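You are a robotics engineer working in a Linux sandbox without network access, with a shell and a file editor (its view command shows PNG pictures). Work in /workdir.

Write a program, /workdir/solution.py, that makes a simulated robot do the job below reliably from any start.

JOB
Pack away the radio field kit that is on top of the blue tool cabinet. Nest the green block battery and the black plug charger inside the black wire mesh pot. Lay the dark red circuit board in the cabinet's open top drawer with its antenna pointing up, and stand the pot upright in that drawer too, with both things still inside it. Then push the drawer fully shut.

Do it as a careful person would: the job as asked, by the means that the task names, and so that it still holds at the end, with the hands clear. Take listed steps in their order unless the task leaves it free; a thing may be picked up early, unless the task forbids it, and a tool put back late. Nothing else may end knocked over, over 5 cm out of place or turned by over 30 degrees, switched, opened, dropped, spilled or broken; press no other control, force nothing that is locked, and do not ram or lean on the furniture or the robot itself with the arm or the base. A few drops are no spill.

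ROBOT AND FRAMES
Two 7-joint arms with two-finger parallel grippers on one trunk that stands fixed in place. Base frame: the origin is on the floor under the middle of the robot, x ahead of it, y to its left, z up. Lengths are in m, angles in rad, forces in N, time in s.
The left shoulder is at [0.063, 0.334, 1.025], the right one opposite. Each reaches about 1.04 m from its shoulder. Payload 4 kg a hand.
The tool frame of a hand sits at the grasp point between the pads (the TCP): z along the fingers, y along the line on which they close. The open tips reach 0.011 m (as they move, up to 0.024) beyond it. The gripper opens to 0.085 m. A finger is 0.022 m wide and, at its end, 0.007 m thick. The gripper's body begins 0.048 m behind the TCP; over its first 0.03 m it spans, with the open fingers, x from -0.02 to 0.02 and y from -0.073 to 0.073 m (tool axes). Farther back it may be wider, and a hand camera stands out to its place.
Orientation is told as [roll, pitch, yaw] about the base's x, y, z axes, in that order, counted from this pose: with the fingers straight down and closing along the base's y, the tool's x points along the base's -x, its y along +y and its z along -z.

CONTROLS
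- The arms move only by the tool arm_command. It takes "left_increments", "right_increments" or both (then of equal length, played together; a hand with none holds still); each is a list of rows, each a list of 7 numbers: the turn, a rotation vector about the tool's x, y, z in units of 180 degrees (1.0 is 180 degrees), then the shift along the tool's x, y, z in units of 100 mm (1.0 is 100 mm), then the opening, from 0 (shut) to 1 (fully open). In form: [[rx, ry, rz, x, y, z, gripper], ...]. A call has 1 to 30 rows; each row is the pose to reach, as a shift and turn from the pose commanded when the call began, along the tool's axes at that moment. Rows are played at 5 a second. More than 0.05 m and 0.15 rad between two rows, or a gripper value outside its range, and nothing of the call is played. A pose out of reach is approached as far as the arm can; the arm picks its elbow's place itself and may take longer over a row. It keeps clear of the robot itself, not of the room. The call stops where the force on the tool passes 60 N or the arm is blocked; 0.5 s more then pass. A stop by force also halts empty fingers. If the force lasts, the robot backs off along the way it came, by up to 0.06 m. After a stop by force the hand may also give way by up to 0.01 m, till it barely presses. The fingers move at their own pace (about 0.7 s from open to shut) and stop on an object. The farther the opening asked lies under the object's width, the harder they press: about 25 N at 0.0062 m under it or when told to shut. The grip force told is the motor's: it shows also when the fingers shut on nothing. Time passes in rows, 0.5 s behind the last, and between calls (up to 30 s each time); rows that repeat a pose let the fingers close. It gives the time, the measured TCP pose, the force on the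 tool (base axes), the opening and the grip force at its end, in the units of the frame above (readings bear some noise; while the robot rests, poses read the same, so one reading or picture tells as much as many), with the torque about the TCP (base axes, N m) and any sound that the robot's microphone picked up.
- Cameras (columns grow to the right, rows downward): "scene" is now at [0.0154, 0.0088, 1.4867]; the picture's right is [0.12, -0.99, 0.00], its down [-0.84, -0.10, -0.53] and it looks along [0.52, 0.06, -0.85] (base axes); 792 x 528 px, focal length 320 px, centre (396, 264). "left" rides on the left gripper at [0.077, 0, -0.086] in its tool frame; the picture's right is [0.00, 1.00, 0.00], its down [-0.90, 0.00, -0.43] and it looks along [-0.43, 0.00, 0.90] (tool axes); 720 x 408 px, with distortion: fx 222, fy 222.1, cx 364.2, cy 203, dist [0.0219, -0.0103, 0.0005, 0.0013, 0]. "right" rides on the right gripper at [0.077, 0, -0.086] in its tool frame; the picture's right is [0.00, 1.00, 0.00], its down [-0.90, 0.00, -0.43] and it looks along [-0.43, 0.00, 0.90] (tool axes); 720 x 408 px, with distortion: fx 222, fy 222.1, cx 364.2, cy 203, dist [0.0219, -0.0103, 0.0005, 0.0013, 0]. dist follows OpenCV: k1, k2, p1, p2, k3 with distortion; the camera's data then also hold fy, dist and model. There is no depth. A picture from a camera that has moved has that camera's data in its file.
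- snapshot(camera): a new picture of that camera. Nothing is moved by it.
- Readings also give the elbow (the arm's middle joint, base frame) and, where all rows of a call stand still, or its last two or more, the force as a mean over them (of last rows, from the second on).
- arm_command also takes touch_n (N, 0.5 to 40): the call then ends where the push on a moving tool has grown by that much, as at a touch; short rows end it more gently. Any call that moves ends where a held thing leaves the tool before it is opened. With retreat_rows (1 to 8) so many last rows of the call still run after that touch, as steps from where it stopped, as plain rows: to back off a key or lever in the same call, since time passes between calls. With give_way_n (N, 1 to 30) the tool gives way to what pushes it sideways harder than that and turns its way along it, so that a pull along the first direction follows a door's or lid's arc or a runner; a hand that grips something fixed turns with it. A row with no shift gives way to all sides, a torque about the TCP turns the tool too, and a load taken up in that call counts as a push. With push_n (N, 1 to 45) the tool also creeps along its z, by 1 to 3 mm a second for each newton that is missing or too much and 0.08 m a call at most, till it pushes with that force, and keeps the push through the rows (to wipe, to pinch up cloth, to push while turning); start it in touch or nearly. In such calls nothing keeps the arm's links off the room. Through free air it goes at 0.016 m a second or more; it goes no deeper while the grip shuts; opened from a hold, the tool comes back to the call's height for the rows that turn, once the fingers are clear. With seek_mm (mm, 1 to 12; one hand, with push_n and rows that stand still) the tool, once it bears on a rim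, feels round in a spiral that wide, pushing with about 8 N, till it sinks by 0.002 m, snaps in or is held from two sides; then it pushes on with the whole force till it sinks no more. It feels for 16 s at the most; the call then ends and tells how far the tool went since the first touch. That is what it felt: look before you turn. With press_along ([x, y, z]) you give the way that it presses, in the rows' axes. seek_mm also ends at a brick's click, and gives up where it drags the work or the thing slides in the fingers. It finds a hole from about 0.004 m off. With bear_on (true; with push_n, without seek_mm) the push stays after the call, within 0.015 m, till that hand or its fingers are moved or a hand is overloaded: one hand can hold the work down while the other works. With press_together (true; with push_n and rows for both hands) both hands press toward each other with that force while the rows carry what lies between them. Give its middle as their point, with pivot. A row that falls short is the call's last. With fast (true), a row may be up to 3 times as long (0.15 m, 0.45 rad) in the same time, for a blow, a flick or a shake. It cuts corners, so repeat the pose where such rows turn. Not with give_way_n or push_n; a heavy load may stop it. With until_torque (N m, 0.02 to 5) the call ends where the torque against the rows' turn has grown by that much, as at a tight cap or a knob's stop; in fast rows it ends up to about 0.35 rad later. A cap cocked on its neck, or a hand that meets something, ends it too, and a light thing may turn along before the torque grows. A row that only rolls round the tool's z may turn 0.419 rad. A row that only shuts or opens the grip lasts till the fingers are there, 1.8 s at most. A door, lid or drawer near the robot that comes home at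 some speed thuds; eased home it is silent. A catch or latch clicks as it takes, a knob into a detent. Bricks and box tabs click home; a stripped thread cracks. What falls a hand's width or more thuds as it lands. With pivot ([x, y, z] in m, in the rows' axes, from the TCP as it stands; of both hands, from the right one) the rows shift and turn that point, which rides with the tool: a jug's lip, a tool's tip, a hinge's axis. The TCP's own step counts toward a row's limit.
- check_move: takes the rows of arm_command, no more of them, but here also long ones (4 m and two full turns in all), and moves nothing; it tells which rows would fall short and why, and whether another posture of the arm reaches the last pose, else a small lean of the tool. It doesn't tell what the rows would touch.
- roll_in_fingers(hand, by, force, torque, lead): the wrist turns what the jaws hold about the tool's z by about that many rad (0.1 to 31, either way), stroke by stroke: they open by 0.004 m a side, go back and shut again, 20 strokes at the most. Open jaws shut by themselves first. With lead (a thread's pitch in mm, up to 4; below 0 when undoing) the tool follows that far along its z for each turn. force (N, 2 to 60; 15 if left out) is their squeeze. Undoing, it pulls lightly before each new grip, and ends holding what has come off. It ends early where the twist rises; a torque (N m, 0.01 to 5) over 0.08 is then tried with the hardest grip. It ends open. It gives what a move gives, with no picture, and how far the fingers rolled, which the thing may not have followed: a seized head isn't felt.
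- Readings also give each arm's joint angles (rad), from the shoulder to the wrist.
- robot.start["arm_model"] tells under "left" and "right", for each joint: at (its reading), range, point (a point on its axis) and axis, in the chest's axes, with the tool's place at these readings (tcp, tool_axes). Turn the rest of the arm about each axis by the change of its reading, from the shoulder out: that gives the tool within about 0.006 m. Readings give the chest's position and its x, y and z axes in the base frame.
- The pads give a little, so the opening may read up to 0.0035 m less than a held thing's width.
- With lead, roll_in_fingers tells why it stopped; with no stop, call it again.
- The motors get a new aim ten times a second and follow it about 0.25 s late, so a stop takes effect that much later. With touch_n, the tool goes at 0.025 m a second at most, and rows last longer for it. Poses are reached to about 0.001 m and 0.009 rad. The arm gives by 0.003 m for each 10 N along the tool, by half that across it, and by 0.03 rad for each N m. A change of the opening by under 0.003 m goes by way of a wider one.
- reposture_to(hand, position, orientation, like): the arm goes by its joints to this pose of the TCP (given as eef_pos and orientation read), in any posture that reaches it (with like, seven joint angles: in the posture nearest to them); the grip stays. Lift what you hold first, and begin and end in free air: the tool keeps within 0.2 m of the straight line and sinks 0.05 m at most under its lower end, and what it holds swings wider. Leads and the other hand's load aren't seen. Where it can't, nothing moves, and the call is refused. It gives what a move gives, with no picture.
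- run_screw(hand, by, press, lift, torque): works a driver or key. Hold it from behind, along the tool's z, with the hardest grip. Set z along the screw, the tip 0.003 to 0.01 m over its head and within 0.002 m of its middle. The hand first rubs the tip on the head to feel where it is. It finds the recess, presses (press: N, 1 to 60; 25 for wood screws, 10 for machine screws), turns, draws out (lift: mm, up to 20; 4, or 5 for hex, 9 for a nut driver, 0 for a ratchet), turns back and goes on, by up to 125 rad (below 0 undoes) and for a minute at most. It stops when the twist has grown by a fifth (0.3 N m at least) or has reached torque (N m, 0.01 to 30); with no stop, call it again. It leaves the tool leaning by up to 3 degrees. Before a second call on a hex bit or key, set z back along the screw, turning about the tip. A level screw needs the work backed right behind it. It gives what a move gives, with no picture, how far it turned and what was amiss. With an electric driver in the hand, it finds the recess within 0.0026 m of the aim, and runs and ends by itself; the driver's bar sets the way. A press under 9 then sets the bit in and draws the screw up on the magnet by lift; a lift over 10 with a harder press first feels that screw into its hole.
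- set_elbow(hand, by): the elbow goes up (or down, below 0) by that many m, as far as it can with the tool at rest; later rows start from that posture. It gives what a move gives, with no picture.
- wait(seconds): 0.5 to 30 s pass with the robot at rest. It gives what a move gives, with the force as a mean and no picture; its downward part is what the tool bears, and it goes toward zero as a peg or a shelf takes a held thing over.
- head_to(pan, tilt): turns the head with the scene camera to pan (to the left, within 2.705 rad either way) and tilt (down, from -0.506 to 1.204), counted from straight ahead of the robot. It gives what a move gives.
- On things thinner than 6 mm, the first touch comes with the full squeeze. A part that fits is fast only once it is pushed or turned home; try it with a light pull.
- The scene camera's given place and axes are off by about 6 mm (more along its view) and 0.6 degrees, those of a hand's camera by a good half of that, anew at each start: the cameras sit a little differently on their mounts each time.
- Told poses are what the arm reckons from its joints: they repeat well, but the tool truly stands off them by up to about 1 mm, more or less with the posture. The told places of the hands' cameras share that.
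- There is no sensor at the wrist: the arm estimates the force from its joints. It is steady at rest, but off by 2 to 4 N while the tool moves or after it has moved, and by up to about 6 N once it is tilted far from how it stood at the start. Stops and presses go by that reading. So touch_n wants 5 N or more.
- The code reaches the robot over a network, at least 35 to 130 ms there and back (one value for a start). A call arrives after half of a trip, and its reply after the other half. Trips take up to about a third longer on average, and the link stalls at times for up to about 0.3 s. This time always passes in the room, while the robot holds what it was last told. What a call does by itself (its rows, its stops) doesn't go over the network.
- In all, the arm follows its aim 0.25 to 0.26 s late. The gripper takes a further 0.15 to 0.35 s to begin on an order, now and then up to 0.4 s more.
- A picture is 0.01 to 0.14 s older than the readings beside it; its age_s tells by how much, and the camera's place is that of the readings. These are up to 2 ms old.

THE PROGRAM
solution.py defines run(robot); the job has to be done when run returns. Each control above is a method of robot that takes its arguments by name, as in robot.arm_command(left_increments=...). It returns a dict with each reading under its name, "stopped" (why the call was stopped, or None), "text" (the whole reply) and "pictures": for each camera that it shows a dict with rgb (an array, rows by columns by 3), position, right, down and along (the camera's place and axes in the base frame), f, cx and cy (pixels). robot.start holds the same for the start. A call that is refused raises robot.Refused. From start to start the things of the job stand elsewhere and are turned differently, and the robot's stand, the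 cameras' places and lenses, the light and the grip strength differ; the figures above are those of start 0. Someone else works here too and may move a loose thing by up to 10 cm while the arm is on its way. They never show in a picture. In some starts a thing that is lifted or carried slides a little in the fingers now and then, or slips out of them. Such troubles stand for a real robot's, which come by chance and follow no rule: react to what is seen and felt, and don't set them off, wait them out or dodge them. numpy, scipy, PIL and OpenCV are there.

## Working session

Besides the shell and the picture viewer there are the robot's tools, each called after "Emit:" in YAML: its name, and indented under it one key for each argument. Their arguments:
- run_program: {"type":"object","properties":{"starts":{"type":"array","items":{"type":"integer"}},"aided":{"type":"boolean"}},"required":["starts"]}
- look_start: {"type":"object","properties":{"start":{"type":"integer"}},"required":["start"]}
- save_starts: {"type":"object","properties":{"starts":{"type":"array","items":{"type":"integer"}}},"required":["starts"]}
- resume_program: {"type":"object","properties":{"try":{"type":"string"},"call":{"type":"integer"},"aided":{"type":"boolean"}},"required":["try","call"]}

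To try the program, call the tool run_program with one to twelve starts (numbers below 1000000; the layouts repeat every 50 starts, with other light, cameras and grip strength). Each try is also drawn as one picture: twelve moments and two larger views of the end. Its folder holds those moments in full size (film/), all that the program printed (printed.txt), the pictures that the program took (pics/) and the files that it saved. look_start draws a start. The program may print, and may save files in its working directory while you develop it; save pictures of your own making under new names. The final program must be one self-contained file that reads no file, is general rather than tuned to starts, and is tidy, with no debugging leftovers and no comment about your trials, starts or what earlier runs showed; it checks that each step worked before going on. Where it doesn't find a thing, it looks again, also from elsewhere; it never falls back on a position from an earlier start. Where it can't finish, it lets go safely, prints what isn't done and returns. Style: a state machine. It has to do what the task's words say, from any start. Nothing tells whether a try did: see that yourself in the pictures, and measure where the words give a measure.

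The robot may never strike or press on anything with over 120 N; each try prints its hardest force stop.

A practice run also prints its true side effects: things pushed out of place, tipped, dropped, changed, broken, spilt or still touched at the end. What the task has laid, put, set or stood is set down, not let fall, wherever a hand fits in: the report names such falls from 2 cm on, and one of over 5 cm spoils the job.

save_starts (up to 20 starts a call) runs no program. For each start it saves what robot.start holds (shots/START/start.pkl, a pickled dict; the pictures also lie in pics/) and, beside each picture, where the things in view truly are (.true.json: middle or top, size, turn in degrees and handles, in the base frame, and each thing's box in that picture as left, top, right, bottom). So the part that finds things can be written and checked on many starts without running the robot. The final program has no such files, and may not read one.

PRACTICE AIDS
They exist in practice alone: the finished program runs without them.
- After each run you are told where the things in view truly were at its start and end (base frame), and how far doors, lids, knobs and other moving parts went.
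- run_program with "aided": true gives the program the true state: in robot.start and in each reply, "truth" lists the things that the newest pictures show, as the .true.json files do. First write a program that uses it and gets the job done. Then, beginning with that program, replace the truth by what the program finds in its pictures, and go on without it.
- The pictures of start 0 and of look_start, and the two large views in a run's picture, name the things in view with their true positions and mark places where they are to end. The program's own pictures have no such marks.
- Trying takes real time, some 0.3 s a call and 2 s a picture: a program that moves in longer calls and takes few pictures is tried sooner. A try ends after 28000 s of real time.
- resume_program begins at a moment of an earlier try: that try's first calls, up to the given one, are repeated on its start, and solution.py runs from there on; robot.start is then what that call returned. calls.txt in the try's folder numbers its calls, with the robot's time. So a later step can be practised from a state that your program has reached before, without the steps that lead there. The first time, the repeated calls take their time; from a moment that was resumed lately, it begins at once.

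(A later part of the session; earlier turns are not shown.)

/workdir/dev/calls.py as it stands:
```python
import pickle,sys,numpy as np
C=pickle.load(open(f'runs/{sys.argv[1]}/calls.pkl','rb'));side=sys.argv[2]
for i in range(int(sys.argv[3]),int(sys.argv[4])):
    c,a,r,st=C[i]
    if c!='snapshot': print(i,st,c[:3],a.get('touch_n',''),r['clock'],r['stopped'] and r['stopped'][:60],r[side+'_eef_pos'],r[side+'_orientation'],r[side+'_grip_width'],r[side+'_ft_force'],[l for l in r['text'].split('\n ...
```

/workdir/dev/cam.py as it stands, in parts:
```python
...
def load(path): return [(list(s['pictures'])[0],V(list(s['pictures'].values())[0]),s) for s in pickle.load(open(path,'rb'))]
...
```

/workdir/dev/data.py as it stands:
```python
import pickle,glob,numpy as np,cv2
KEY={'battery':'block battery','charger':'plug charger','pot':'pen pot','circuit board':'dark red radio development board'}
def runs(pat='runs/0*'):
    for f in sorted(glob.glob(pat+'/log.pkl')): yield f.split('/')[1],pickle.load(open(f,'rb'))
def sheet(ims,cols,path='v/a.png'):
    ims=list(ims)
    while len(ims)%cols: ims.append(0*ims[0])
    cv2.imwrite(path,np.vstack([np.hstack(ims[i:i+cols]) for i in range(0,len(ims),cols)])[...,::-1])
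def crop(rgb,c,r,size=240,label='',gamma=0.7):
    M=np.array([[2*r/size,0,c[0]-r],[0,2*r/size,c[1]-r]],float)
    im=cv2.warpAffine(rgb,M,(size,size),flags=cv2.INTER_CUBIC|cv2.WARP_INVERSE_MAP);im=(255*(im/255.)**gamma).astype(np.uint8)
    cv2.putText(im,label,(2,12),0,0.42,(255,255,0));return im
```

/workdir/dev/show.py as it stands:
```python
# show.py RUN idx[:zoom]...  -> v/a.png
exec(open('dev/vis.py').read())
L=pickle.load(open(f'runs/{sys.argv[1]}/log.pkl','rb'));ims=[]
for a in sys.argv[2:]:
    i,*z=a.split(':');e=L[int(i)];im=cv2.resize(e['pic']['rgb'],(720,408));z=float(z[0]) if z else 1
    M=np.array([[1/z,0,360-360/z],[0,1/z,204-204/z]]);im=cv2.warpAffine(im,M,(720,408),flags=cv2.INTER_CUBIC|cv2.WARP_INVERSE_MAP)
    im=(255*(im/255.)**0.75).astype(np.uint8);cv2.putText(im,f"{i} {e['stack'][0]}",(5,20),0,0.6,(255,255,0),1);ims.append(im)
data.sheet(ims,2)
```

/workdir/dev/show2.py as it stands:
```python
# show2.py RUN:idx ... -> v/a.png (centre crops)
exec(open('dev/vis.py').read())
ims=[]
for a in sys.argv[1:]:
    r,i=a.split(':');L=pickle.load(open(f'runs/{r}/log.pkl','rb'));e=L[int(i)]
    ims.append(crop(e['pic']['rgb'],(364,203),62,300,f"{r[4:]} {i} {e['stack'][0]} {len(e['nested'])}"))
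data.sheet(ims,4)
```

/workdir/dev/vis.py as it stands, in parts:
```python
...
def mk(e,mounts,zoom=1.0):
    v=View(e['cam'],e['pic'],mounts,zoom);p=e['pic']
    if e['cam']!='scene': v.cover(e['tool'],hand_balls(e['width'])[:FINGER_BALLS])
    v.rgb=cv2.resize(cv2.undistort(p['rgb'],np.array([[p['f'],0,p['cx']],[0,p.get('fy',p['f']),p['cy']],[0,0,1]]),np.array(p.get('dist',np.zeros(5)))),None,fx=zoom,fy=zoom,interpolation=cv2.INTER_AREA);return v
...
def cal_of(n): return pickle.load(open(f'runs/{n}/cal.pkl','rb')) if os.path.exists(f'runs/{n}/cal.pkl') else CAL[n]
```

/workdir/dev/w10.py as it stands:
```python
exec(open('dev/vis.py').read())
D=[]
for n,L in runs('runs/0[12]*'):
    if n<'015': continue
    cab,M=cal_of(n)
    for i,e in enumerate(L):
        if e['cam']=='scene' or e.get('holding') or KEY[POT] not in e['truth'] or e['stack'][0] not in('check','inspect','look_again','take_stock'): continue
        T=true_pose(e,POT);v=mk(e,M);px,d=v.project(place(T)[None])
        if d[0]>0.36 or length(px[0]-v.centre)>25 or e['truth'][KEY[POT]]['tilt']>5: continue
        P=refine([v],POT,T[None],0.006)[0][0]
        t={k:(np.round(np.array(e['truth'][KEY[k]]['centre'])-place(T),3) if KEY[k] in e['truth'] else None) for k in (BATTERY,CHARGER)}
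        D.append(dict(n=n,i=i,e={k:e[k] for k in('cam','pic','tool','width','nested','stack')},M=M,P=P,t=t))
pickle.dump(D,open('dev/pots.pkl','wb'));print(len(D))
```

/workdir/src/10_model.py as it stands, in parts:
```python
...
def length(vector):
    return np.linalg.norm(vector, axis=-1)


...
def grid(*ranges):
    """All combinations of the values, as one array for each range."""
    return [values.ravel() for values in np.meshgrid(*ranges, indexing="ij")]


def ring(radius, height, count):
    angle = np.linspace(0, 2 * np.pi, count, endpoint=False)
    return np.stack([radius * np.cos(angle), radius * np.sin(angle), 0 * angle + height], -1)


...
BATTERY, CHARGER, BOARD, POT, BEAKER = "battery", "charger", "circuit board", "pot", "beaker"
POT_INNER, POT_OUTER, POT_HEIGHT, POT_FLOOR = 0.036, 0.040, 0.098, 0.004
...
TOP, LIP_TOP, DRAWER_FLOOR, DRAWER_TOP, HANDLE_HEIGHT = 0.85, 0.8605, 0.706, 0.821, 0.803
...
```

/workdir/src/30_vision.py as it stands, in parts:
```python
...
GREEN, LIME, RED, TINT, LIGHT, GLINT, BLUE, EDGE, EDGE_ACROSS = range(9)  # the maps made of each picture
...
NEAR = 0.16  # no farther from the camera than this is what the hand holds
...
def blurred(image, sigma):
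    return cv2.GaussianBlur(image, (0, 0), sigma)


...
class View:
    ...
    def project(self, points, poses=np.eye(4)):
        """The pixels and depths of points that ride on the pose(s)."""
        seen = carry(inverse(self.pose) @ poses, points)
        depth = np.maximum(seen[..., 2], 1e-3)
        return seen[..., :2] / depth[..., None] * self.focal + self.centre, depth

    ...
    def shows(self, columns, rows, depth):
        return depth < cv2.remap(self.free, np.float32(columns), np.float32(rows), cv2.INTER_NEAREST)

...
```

View /workdir/v/b.png

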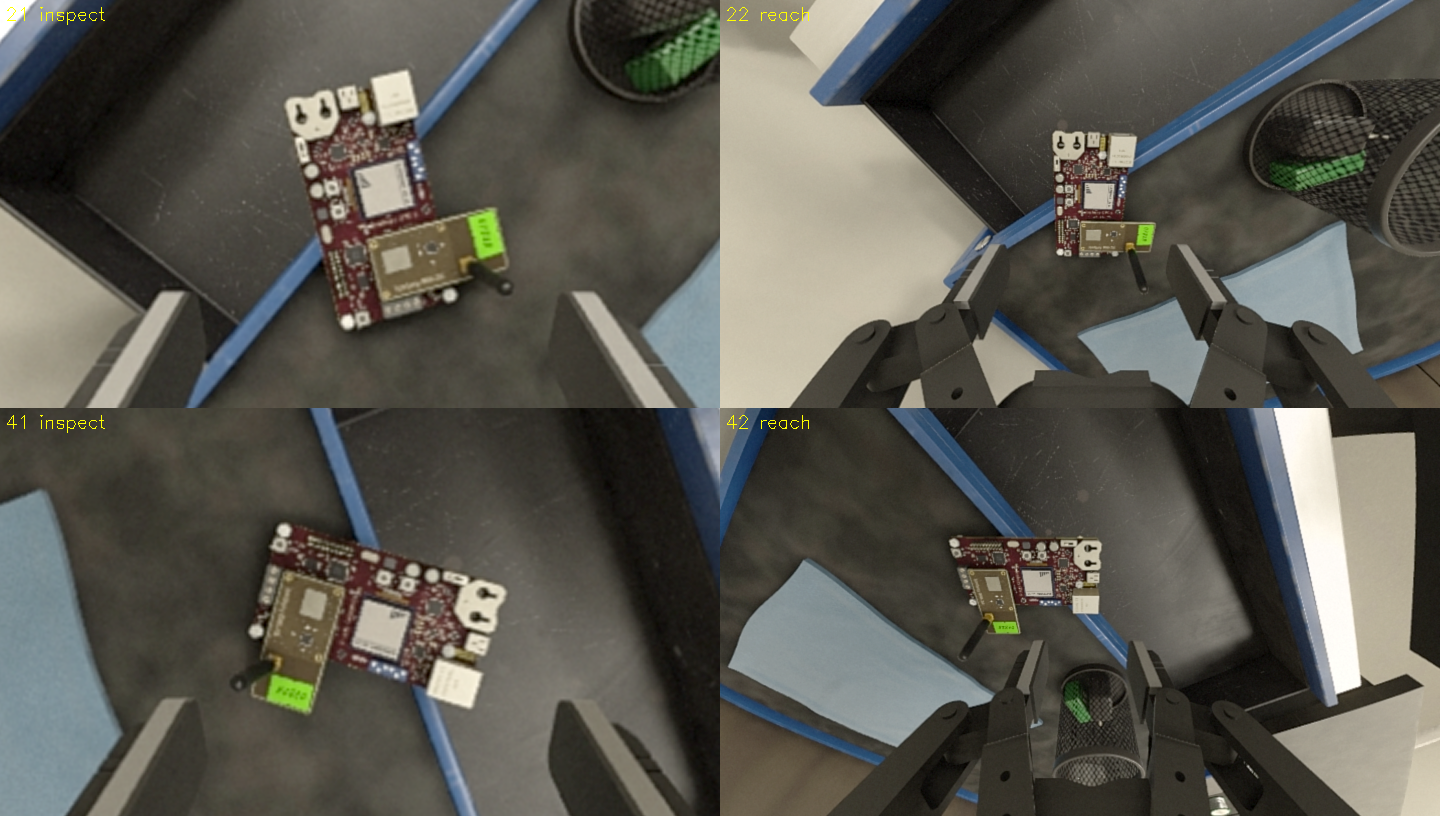

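View /workdir/v/a.png

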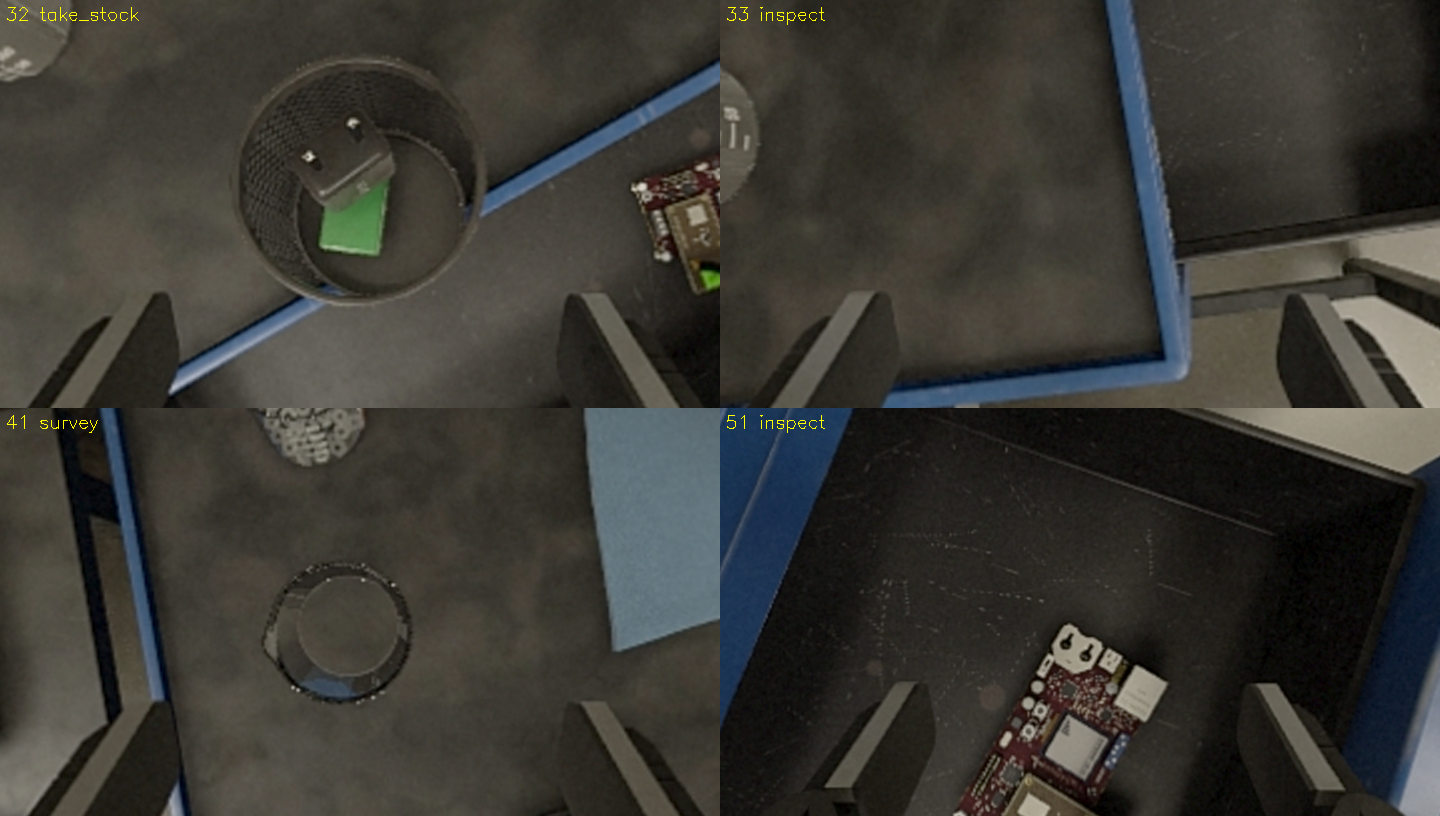

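```bash
cd /workdir && python3 dev/calls.py 026_start1037 left 312 325 | cut -c1-200; python3 dev/calls.py 026_start1037 right 319 325 | cut -c1-200; tail -8 runs/026_start1037/calls.txt | cut -c1-300; sed -i "s/refine(\[v\],POT,T\[None\],0.006)\[0\]\[0\]/locate(Room(cab,0.2),[v],POT,near=place(T))[0]/; s/or e\['truth'\]\[KEY\[POT\]\]\['tilt'\]>5//; s/length(px\[0\]-v.centre)>25/length(px[0]-v.centre)>22/" dev/w10.py && sed -i "s/^        t={k/        if P is None or length(place(P)-place(T))>0.01: continue\n        t={k/" dev/w10.py && python3 dev/w10.py && cat > dev/w13.py <<'E'
exec(open('dev/vis.py').read())
D=pickle.load(open('dev/pots.pkl','rb'))
R={}
for d in D:
    view=mk(d['e'],d['M']);pot=d['P']
    def disc(radius,height):
        corners = view.project(ring(radius, height, 24), pot)[0].round().astype(np.int32)
        return cv2.fillConvexPoly(np.zeros(view.free.shape, np.uint8), corners, 1) > 0
    mouth=disc(POT_INNER - 0.003, POT_HEIGHT / 2)&(view.free > NEAR)
    green = view.maps[GREEN] > 0.35
    dist=cv2.distanceTransform(np.uint8(~green), cv2.DIST_L2, 3)
    tc=d['t'][CHARGER];lab=tc is not None and length(tc[:2])<0.04
    if tc is None: lab=CHARGER in d['e']['nested']
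    E=np.hypot(*view.maps[EDGE:]);id_=d['n'][:3]+'_'+d['n'][9:]+':'+str(d['i'])
    floor=mouth&disc(POT_INNER - 0.006, POT_FLOOR - POT_HEIGHT / 2)
    R.setdefault('now',[]).append((lab,(floor&(dist>9)&(E>0.8)).sum()/floor.sum(),id_))
    plain=view.maps[TINT]<0.3
    for away in (9,12):
      for s in (0.7,1.3,2):
        for nm,m in (('L',view.maps[LIGHT]*plain),('G',view.maps[GLINT]*plain),('LG',view.maps[LIGHT]*view.maps[GLINT]*plain)):
            R.setdefault((nm,away,s),[]).append((lab,blurred(m,s)[mouth&(dist>away)].max(),id_))
for k,r in R.items():
    f=sorted([x for x in r if not x[0]],key=lambda x:-x[1]);t=sorted([x for x in r if x[0]],key=lambda x:x[1])
    best=min(sum(x[1]>th for x in f)+sum(x[1]<=th for x in t) for th in [x[1] for x in r])
    print(k,len(f),len(t),best,[round(float(x[1]),3) for x in f[:4]],[round(float(x[1]),3) for x in t[:5]],f[0][2],t[0][2])
E
python3 dev/w13.py
```

```text
312 reach arm  611.2 None [0.5946, -0.1133, 0.9604] [-0.005, 0.389, 0.997] 0.0464 [-0.3, -1.2, -0.3] []
314 grasp arm 7.0 614.4 None [0.5818, -0.133, 0.9053] [0.005, 0.394, 1.002] 0.0464 [0.5, -0.1, -0.3] []
315 grasp arm  616.5 None [0.582, -0.1329, 0.9052] [0.005, 0.394, 1.002] 0.0 [0.1, -0.2, -1.7] []
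316 grasp arm  617.7 None [0.582, -0.1328, 0.9053] [0.005, 0.394, 1.002] 0.0 [0.0, -0.3, -1.7] []
317 grasp arm  619.5 None [0.582, -0.1329, 0.9053] [0.005, 0.394, 1.002] 0.046 [-0.2, -0.2, -1.6] []
318 grasp arm  620.7 None [0.582, -0.1328, 0.9053] [0.005, 0.394, 1.002] 0.046 [0.0, -0.1, -1.5] []
319 grasp arm  623.3 None [0.5951, -0.113, 0.9603] [0.005, 0.394, 1.002] 0.046 [-0.8, -0.3, -1.2] []
320 recover arm 14.0 625.0 None [0.5951, -0.1128, 0.9877] [0.003, 0.392, 1.002] 0.046 [0.3, -0.6, -0.3] []
321 survey arm 14.0 626.4 None [0.5937, -0.1125, 0.9959] [-0.003, 0.393, 0.995] 0.046 [0.2, -1.4, -1.4] []
322 give_up arm 14.0 627.6 None [0.5927, -0.1115, 1.0046] [-0.01, 0.393, 0.995] 0.046 [0.6, -1.0, -3.0] []
323 give_up rep  632.4 None [0.3199, 0.3999, 1.1503] [0.002, 0.002, -3.138] 0.046 [0.1, -1.5, -0.3] []
319 grasp arm  623.3 None [0.3204, -0.3204, 1.1499] [0.002, 0.0, -3.138] 0.0853 [-0.4, -0.7, -0.9] []
320 recover arm 14.0 625.0 None [0.3204, -0.3204, 1.1499] [0.002, 0.0, -3.138] 0.0853 [-0.1, -1.3, -1.5] []
321 survey arm 14.0 626.4 None [0.3204, -0.3204, 1.1499] [0.002, 0.0, -3.138] 0.0853 [0.5, -0.7, -1.3] []
322 give_up arm 14.0 627.6 None [0.3204, -0.3204, 1.1499] [0.002, 0.0, -3.138] 0.0853 [0.7, -0.9, -1.4] []
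323 give_up rep  632.4 None [0.3204, -0.3204, 1.1499] [0.002, 0.0, -3.138] 0.0853 [1.1, -0.9, -0.8] []
317 617.7 s arm_command
318 619.5 s arm_command
319 620.7 s arm_command
320 623.3 s arm_command
321 625.0 s arm_command
322 626.4 s arm_command
323 627.6 s arm_command
324 632.4 s reposture_to
238
now 66 172 2 [0.049, 0.012, 0.001, 0.0] [0.003, 0.005, 0.006, 0.007, 0.007] 025_1032:12 026_1033:42
('L', 9, 0.7) 66 172 3 [0.535, 0.493, 0.441, 0.44] [0.0, 0.0, 0.532, 0.643, 0.65] 018_1027:10 025_1032:18
('G', 9, 0.7) 66 172 14 [0.811, 0.762, 0.736, 0.724] [0.0, 0.0, 0.524, 0.579, 0.583] 017_1005:11 025_1032:18
('LG', 9, 0.7) 66 172 4 [0.402, 0.357, 0.345, 0.253] [0.0, 0.0, 0.282, 0.373, 0.41] 025_1032:12 025_1032:18
('L', 9, 1.3) 66 172 4 [0.515, 0.472, 0.429, 0.417] [0.0, 0.0, 0.432, 0.466, 0.476] 018_1027:10 025_1032:18
('G', 9, 1.3) 66 172 12 [0.728, 0.629, 0.603, 0.589] [0.0, 0.0, 0.421, 0.467, 0.505] 017_1005:11 025_1032:18
('LG', 9, 1.3) 66 172 4 [0.36, 0.237, 0.151, 0.149] [0.0, 0.0, 0.199, 0.265, 0.287] 018_1027:10 025_1032:18
('L', 9, 2) 66 172 9 [0.448, 0.436, 0.417, 0.398] [0.0, 0.0, 0.285, 0.331, 0.336] 025_2009:20 025_1032:18
('G', 9, 2) 66 172 16 [0.593, 0.543, 0.472, 0.455] [0.0, 0.0, 0.329, 0.331, 0.368] 017_1005:11 025_1032:18
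('LG', 9, 2) 66 172 4 [0.311, 0.149, 0.093, 0.072] [0.0, 0.0, 0.139, 0.193, 0.195] 018_1027:10 025_1032:18
('L', 12, 0.7) 66 172 4 [0.535, 0.493, 0.441, 0.44] [0.0, 0.0, 0.305, 0.532, 0.575] 018_1027:10 025_1032:18
('G', 12, 0.7) 66 172 17 [0.768, 0.736, 0.66, 0.654] [0.0, 0.0, 0.491, 0.524, 0.526] 017_1005:11 025_1032:18
('LG', 12, 0.7) 66 172 5 [0.402, 0.357, 0.267, 0.253] [0.0, 0.0, 0.15, 0.282, 0.304] 025_1032:12 025_1032:18
('L', 12, 1.3) 66 172 5 [0.515, 0.472, 0.429, 0.417] [0.0, 0.0, 0.272, 0.432, 0.466] 018_1027:10 025_1032:18
('G', 12, 1.3) 66 172 15 [0.683, 0.629, 0.513, 0.51] [0.0, 0.0, 0.418, 0.421, 0.433] 017_1005:11 025_1032:18
('LG', 12, 1.3) 66 172 5 [0.36, 0.202, 0.151, 0.149] [0.0, 0.0, 0.108, 0.199, 0.231] 018_1027:10 025_1032:18
('L', 12, 2) 66 172 12 [0.448, 0.436, 0.417, 0.398] [0.0, 0.0, 0.253, 0.285, 0.331] 025_2009:20 025_1032:18
('G', 12, 2) 66 172 16 [0.564, 0.543, 0.47, 0.443] [0.0, 0.0, 0.329, 0.331, 0.34] 017_1005:11 025_1032:18
('LG', 12, 2) 66 172 4 [0.311, 0.138, 0.093, 0.072] [0.0, 0.0, 0.126, 0.139, 0.166] 018_1027:10 025_1032:18Traceback (most recent call last):
  File "/workdir/dev/calls.py", line 4, in <module>
    c,a,r,st=C[i]
             ~^^^
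IndexError: list index out of range
Traceback (most recent call last):
  File "/workdir/dev/calls.py", line 4, in <module>
    c,a,r,st=C[i]
             ~^^^
IndexError: list index out of range
```

```bash
cd /workdir && cat >> dev/w13.py <<'E'
r=R[('L',9,0.7)];now={x[2]:x[1] for x in R['now']}
f=sorted([x for x in r if not x[0]],key=lambda x:-x[1]);t=sorted([x for x in r if x[0]],key=lambda x:x[1])
print([(x[2],round(float(x[1]),2),round(float(now[x[2]]),3)) for x in f[:4]+t[:8]])
E
python3 dev/w13.py | tail -1; python3 dev/show2.py 025_start1032:12 025_start1032:18 025_start1032:22 018_start1027:10 025_start2009:20 026_start1033:42 025_start1032:17 025_start1032:24
```

```text
[('018_1027:10', 0.53, 0.0), ('025_2009:20', 0.49, 0.0), ('025_2009:7', 0.44, 0.0), ('017_1001:17', 0.44, 0.0), ('025_1032:18', 0.0, 0.202), ('025_1032:22', 0.0, 0.202), ('025_1034:18', 0.53, 0.026), ('025_1035:19', 0.64, 0.044), ('025_2012:39', 0.65, 0.026), ('017_1014:16', 0.66, 0.217), ('017_1014:12', 0.67, 0.21), ('025_2017:29', 0.67, 0.117)]
```

View /workdir/v/a.png

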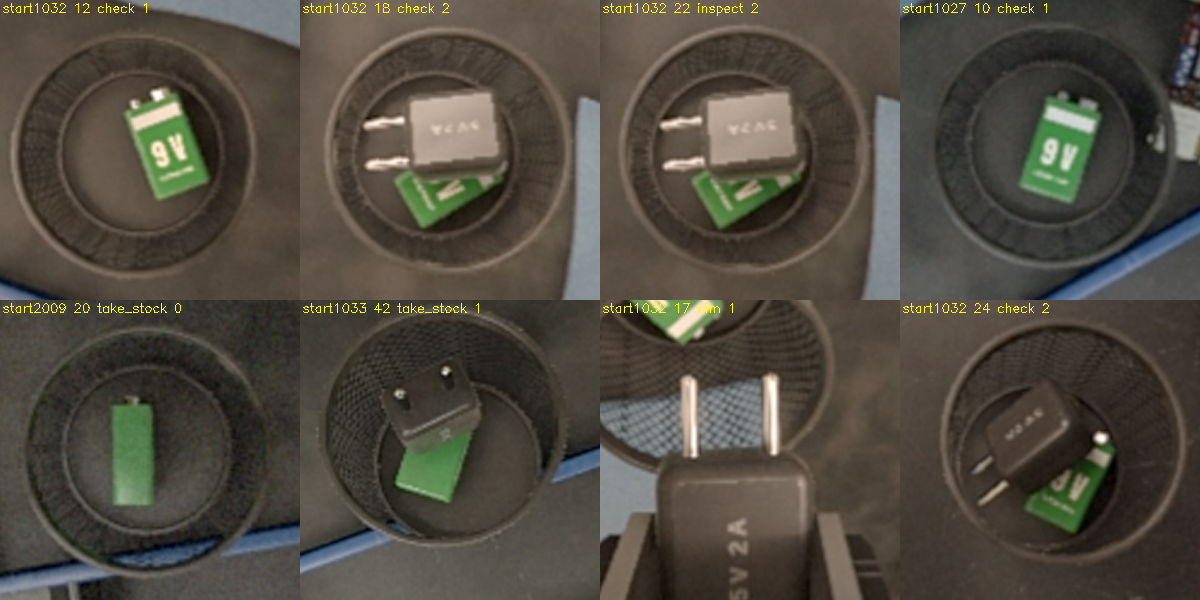

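```bash
cd /workdir && cat > dev/w15.py <<'E'
exec(open('dev/vis.py').read())
def old(im):
    g=np.ptp(im,axis=-1)<0.3*im.max(-1);return np.maximum(np.median(im[g],axis=0),20),g.mean()
def new(im):
    d=np.median(im[im.mean(-1)<np.median(im.mean(-1))],axis=0)+1
    b=im/d;g=np.ptp(b,axis=-1)<0.3*b.max(-1);return np.maximum(np.median(im[g],axis=0),20),g.mean(),d
out=[]
for n,L in runs('runs/0[12]*'):
    if n<'014': continue
    for cam in ('scene','left','right'):
        r=[]
        for i,e in enumerate(L):
            if e['cam']!=cam: continue
            im=e['pic']['rgb'][::3,::3].astype(np.float32);o,f=old(im);w,f2,d=new(im)
            r.append((np.log(o[0]/o[2]),np.log(w[0]/w[2]),np.log(o[1]/np.sqrt(o[0]*o[2])),np.log(w[1]/np.sqrt(w[0]*w[2])),w[1],o[1],i))
        if r:
            r=np.array(r);out.append((n,cam,r))
out.sort(key=lambda x:-np.abs(x[2][:,0]-x[2][:,1]).max())
for n,cam,r in out[:12]: print(n,cam,'old r/b',np.percentile(r[:,0],[0,50,100]).round(2),'new',np.percentile(r[:,1],[0,50,100]).round(2),'g',np.median(r[:,3]).round(2),'lvl',np.percentile(r[:,4],[0,50,100]).round(),int(r[np.abs(r[:,0]-r[:,1]).argmax(),6]))
for cams in (('scene',),('left','right')):
    m=np.array([np.median(r,axis=0) for n,c,r in out if c in cams]);print(cams,len(m),'r/b',np.percentile(m[:,1],[0,5,50,95,100]).round(2),'g',np.percentile(m[:,3],[0,5,50,95,100]).round(2),'lvl',np.percentile(m[:,4],[0,5,50,95,100]).round())
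print('spread new',sorted([(round(float(np.ptp(r[:,1])),2),n,c) for n,c,r in out])[-5:])
E
python3 dev/w15.py; python3 dev/show.py 025_start1032 0 1 3 4 13 14
```

```text
025_start1032 right old r/b [-0.14  0.04  0.31] new [0.38 0.48 0.68] g 0.02 lvl [36. 51. 60.] 1
018_start1021 left old r/b [-0.06  0.22  0.25] new [0.23 0.33 0.45] g 0.08 lvl [40. 48. 64.] 6
025_start2009 left old r/b [-0.11  0.21  0.25] new [0.2  0.28 0.43] g 0.05 lvl [28. 37. 50.] 10
014_start251 right old r/b [-0.12  0.22  0.28] new [0.2  0.29 0.42] g 0.0 lvl [29. 52. 73.] 22
017_start1011 right old r/b [-0.18  0.19  0.26] new [0.16 0.24 0.36] g 0.05 lvl [35. 46. 60.] 17
025_start1038 right old r/b [-0.19  0.16  0.23] new [0.18 0.24 0.31] g 0.05 lvl [50. 68. 94.] 14
026_start1038 right old r/b [-0.19  0.15  0.23] new [0.16 0.23 0.33] g 0.04 lvl [46. 67. 80.] 14
018_start1021 right old r/b [-0.21  0.16  0.21] new [0.12 0.22 0.31] g 0.08 lvl [41. 56. 70.] 24
018_start1019 right old r/b [-0.16  0.12  0.17] new [0.11 0.18 0.33] g 0.0 lvl [51. 57. 60.] 13
017_start1013 left old r/b [0.   0.23 0.27] new [0.25 0.31 0.4 ] g 0.02 lvl [40. 46. 60.] 7
014_start429 right old r/b [0.04 0.14 0.22] new [0.13 0.21 0.35] g 0.0 lvl [30. 49. 76.] 7
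014_start322 right old r/b [0.01 0.15 0.25] new [0.19 0.27 0.38] g 0.06 lvl [40. 54. 72.] 25
('scene',) 68 r/b [-0.05  0.    0.11  0.23  0.26] g [-0.01 -0.    0.03  0.07  0.07] lvl [ 72.  74.  97. 123. 150.]
('left', 'right') 136 r/b [-0.15  0.02  0.16  0.31  0.48] g [-0.02 -0.01  0.03  0.07  0.11] lvl [33. 37. 50. 62. 68.]
spread new [(0.26, '014_start567', 'right'), (0.28, '026_start2022', 'right'), (0.29, '025_start1032', 'right'), (0.33, '026_start1033', 'right'), (0.35, '016_start109', 'right')]
```

View /workdir/v/a.png

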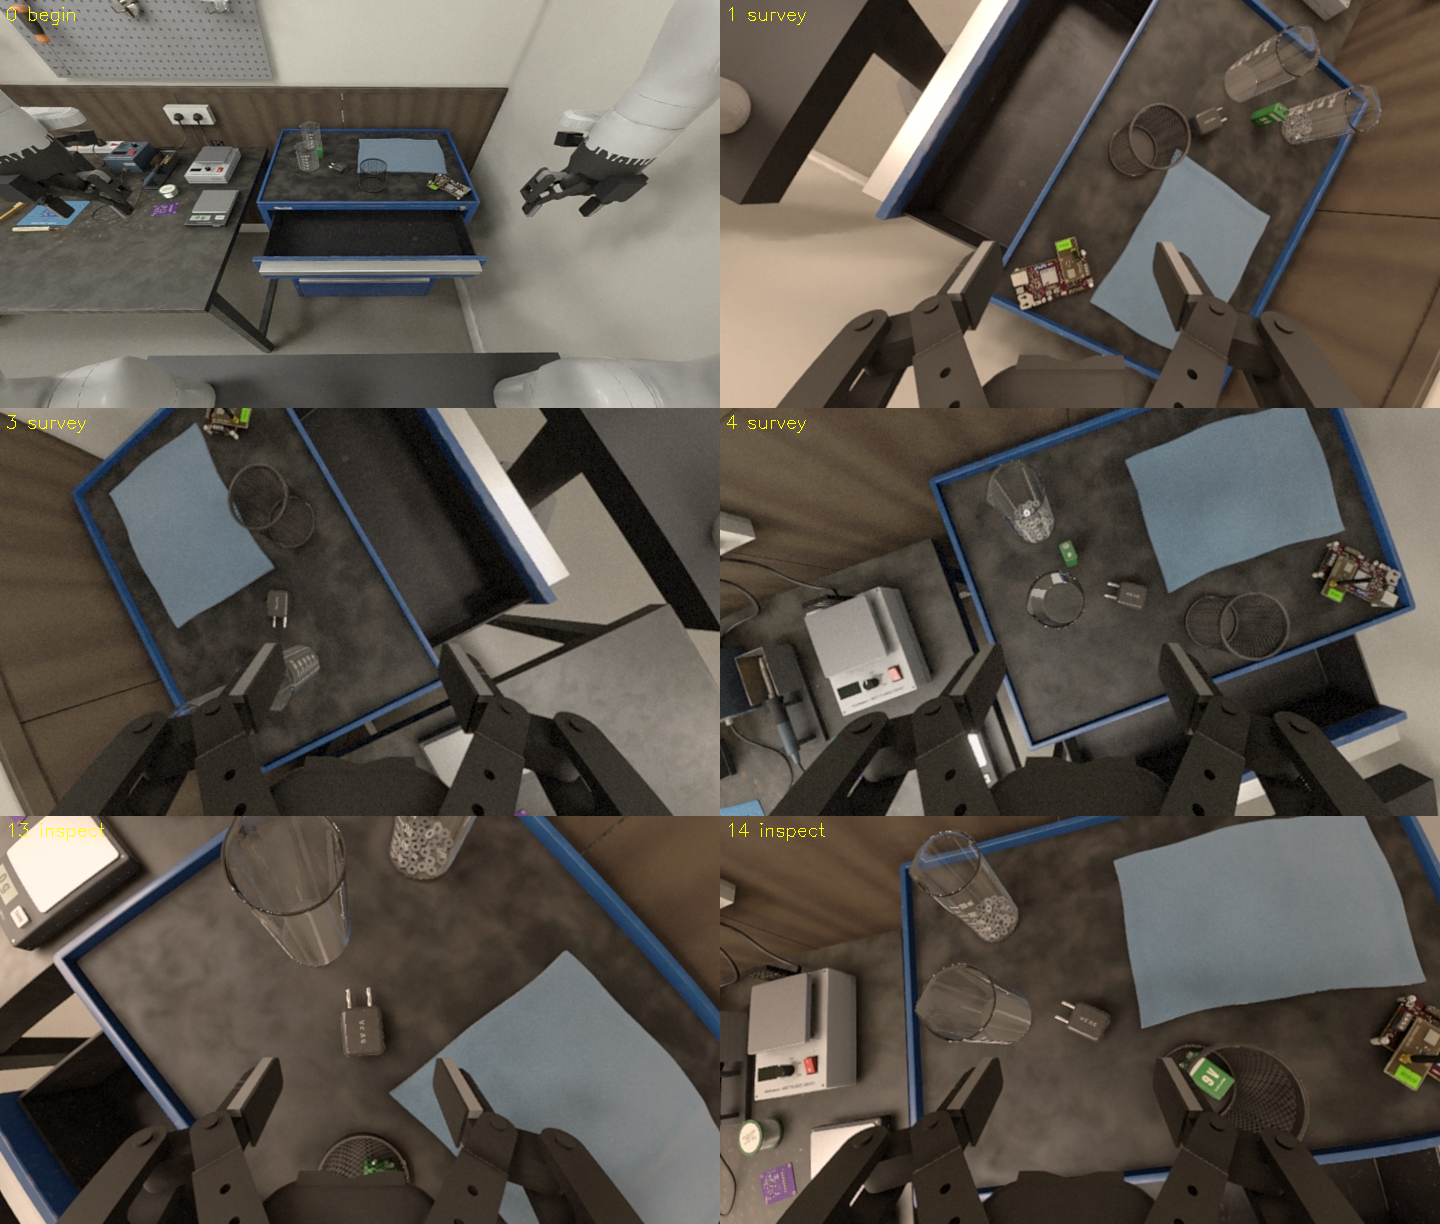

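```bash
cd /workdir && nproc && free -g | head -2 && cat > dev/w16.py <<'E'
exec(open('dev/vis.py').read())
def old(im):
    g=np.ptp(im,axis=-1)<0.3*im.max(-1);return np.maximum(np.median(im[g],axis=0),20)
def two(im,th=0.3):
    d=np.median(im[im.mean(-1)<np.median(im.mean(-1))],axis=0)+1
    b=im/d;g=np.ptp(b,axis=-1)<th*b.max(-1);return np.maximum(np.median(im[g],axis=0),20)
def it(im,ths):
    d=np.array([1.2,1.1,1])
    for th in ths:
        b=im/d;g=np.ptp(b,axis=-1)<th*b.max(-1);d=np.median(im[g],axis=0)+1
    return d
def ratio(im,ths,d):
    l=np.log(im+3);l=(l-l.mean(-1,keepdims=True)).reshape(-1,3);d=np.array(d)
    for th in ths: d=np.median(l[np.ptp(l-d,axis=-1)<th],axis=0)
    return np.exp(d)
V=dict(old=old,two=two,two2=lambda im:two(im,0.2),it=lambda im:it(im,(0.35,0.2,0.15)),r1=lambda im:ratio(im,(0.45,0.25,0.15),(0.08,0.02,-0.1)),r2=lambda im:ratio(im,(0.4,),(0.08,0.02,-0.1)),r3=lambda im:ratio(im,(0.4,0.25),(0.08,0.02,-0.1)))
out={k:[] for k in V}
for n,L in runs('runs/0[12]*'):
    if n<'014' or n>'026': continue
    cab,M=cal_of(n)
    for cam in ('left','right'):
        r={k:[] for k in V};ref=[]
        for i,e in enumerate(L[:30]):
            if e['cam']!=cam: continue
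            im=cv2.resize(e['pic']['rgb'],None,fx=.25,fy=.25,interpolation=cv2.INTER_AREA).astype(np.float32)
            if i<5:
                v=mk(e,M);x,y=grid(np.linspace(-.21,-.08,12),np.linspace(-.3,.3,40));px,d=v.project(np.c_[x,y,0*x+TOP],cab)
                ok=v.shows(*px.T[:,None],d)[0]&(px>0).all(1)&(px<(719,407)).all(1);p=px[ok].astype(int);ref+=list(blurred(v.rgb,2)[p[:,1],p[:,0]])
            for k,f in V.items():
                w=f(im);r[k].append((np.log(w[0]/w[2]),i))
        ref=np.array(ref,float);ref=np.median(np.log(ref[:,0]/ref[:,2]))
        for k in V: out[k]+=[(a-ref,n,i) for a,i in r[k]]
for k,r in out.items():
    a=np.array([x[0] for x in r]);print(k,len(a),np.percentile(a,[0,1,10,50,90,99,100]).round(2),min(r)[1:],max(r)[1:])
E
python3 dev/w16.py
```

```text
2
               total        used        free      shared  buff/cache   available
Mem:               3           0           1           0           2           3
old 1442 [-0.55 -0.36 -0.05  0.    0.07  0.17  0.21] ('025_start1032', 20) ('017_start1003', 11)
two 1442 [-0.28 -0.05 -0.01  0.04  0.14  0.2   0.23] ('016_start136', 21) ('015_start75', 5)
two2 1442 [-0.47 -0.1  -0.02  0.01  0.03  0.1   0.19] ('016_start109', 18) ('017_start1014', 6)
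it 1442 [-0.09 -0.06 -0.02  0.01  0.09  0.28  0.33] ('014_start567', 18) ('016_start567', 11)
r1 1442 [-0.08 -0.05 -0.03 -0.    0.02  0.04  0.07] ('025_start1033', 18) ('017_start1006', 13)
r2 1442 [-0.08 -0.05 -0.02  0.    0.03  0.05  0.07] ('025_start1033', 18) ('017_start1003', 7)
r3 1442 [-0.08 -0.05 -0.03  0.    0.02  0.04  0.07] ('025_start1033', 18) ('017_start1003', 7)
```

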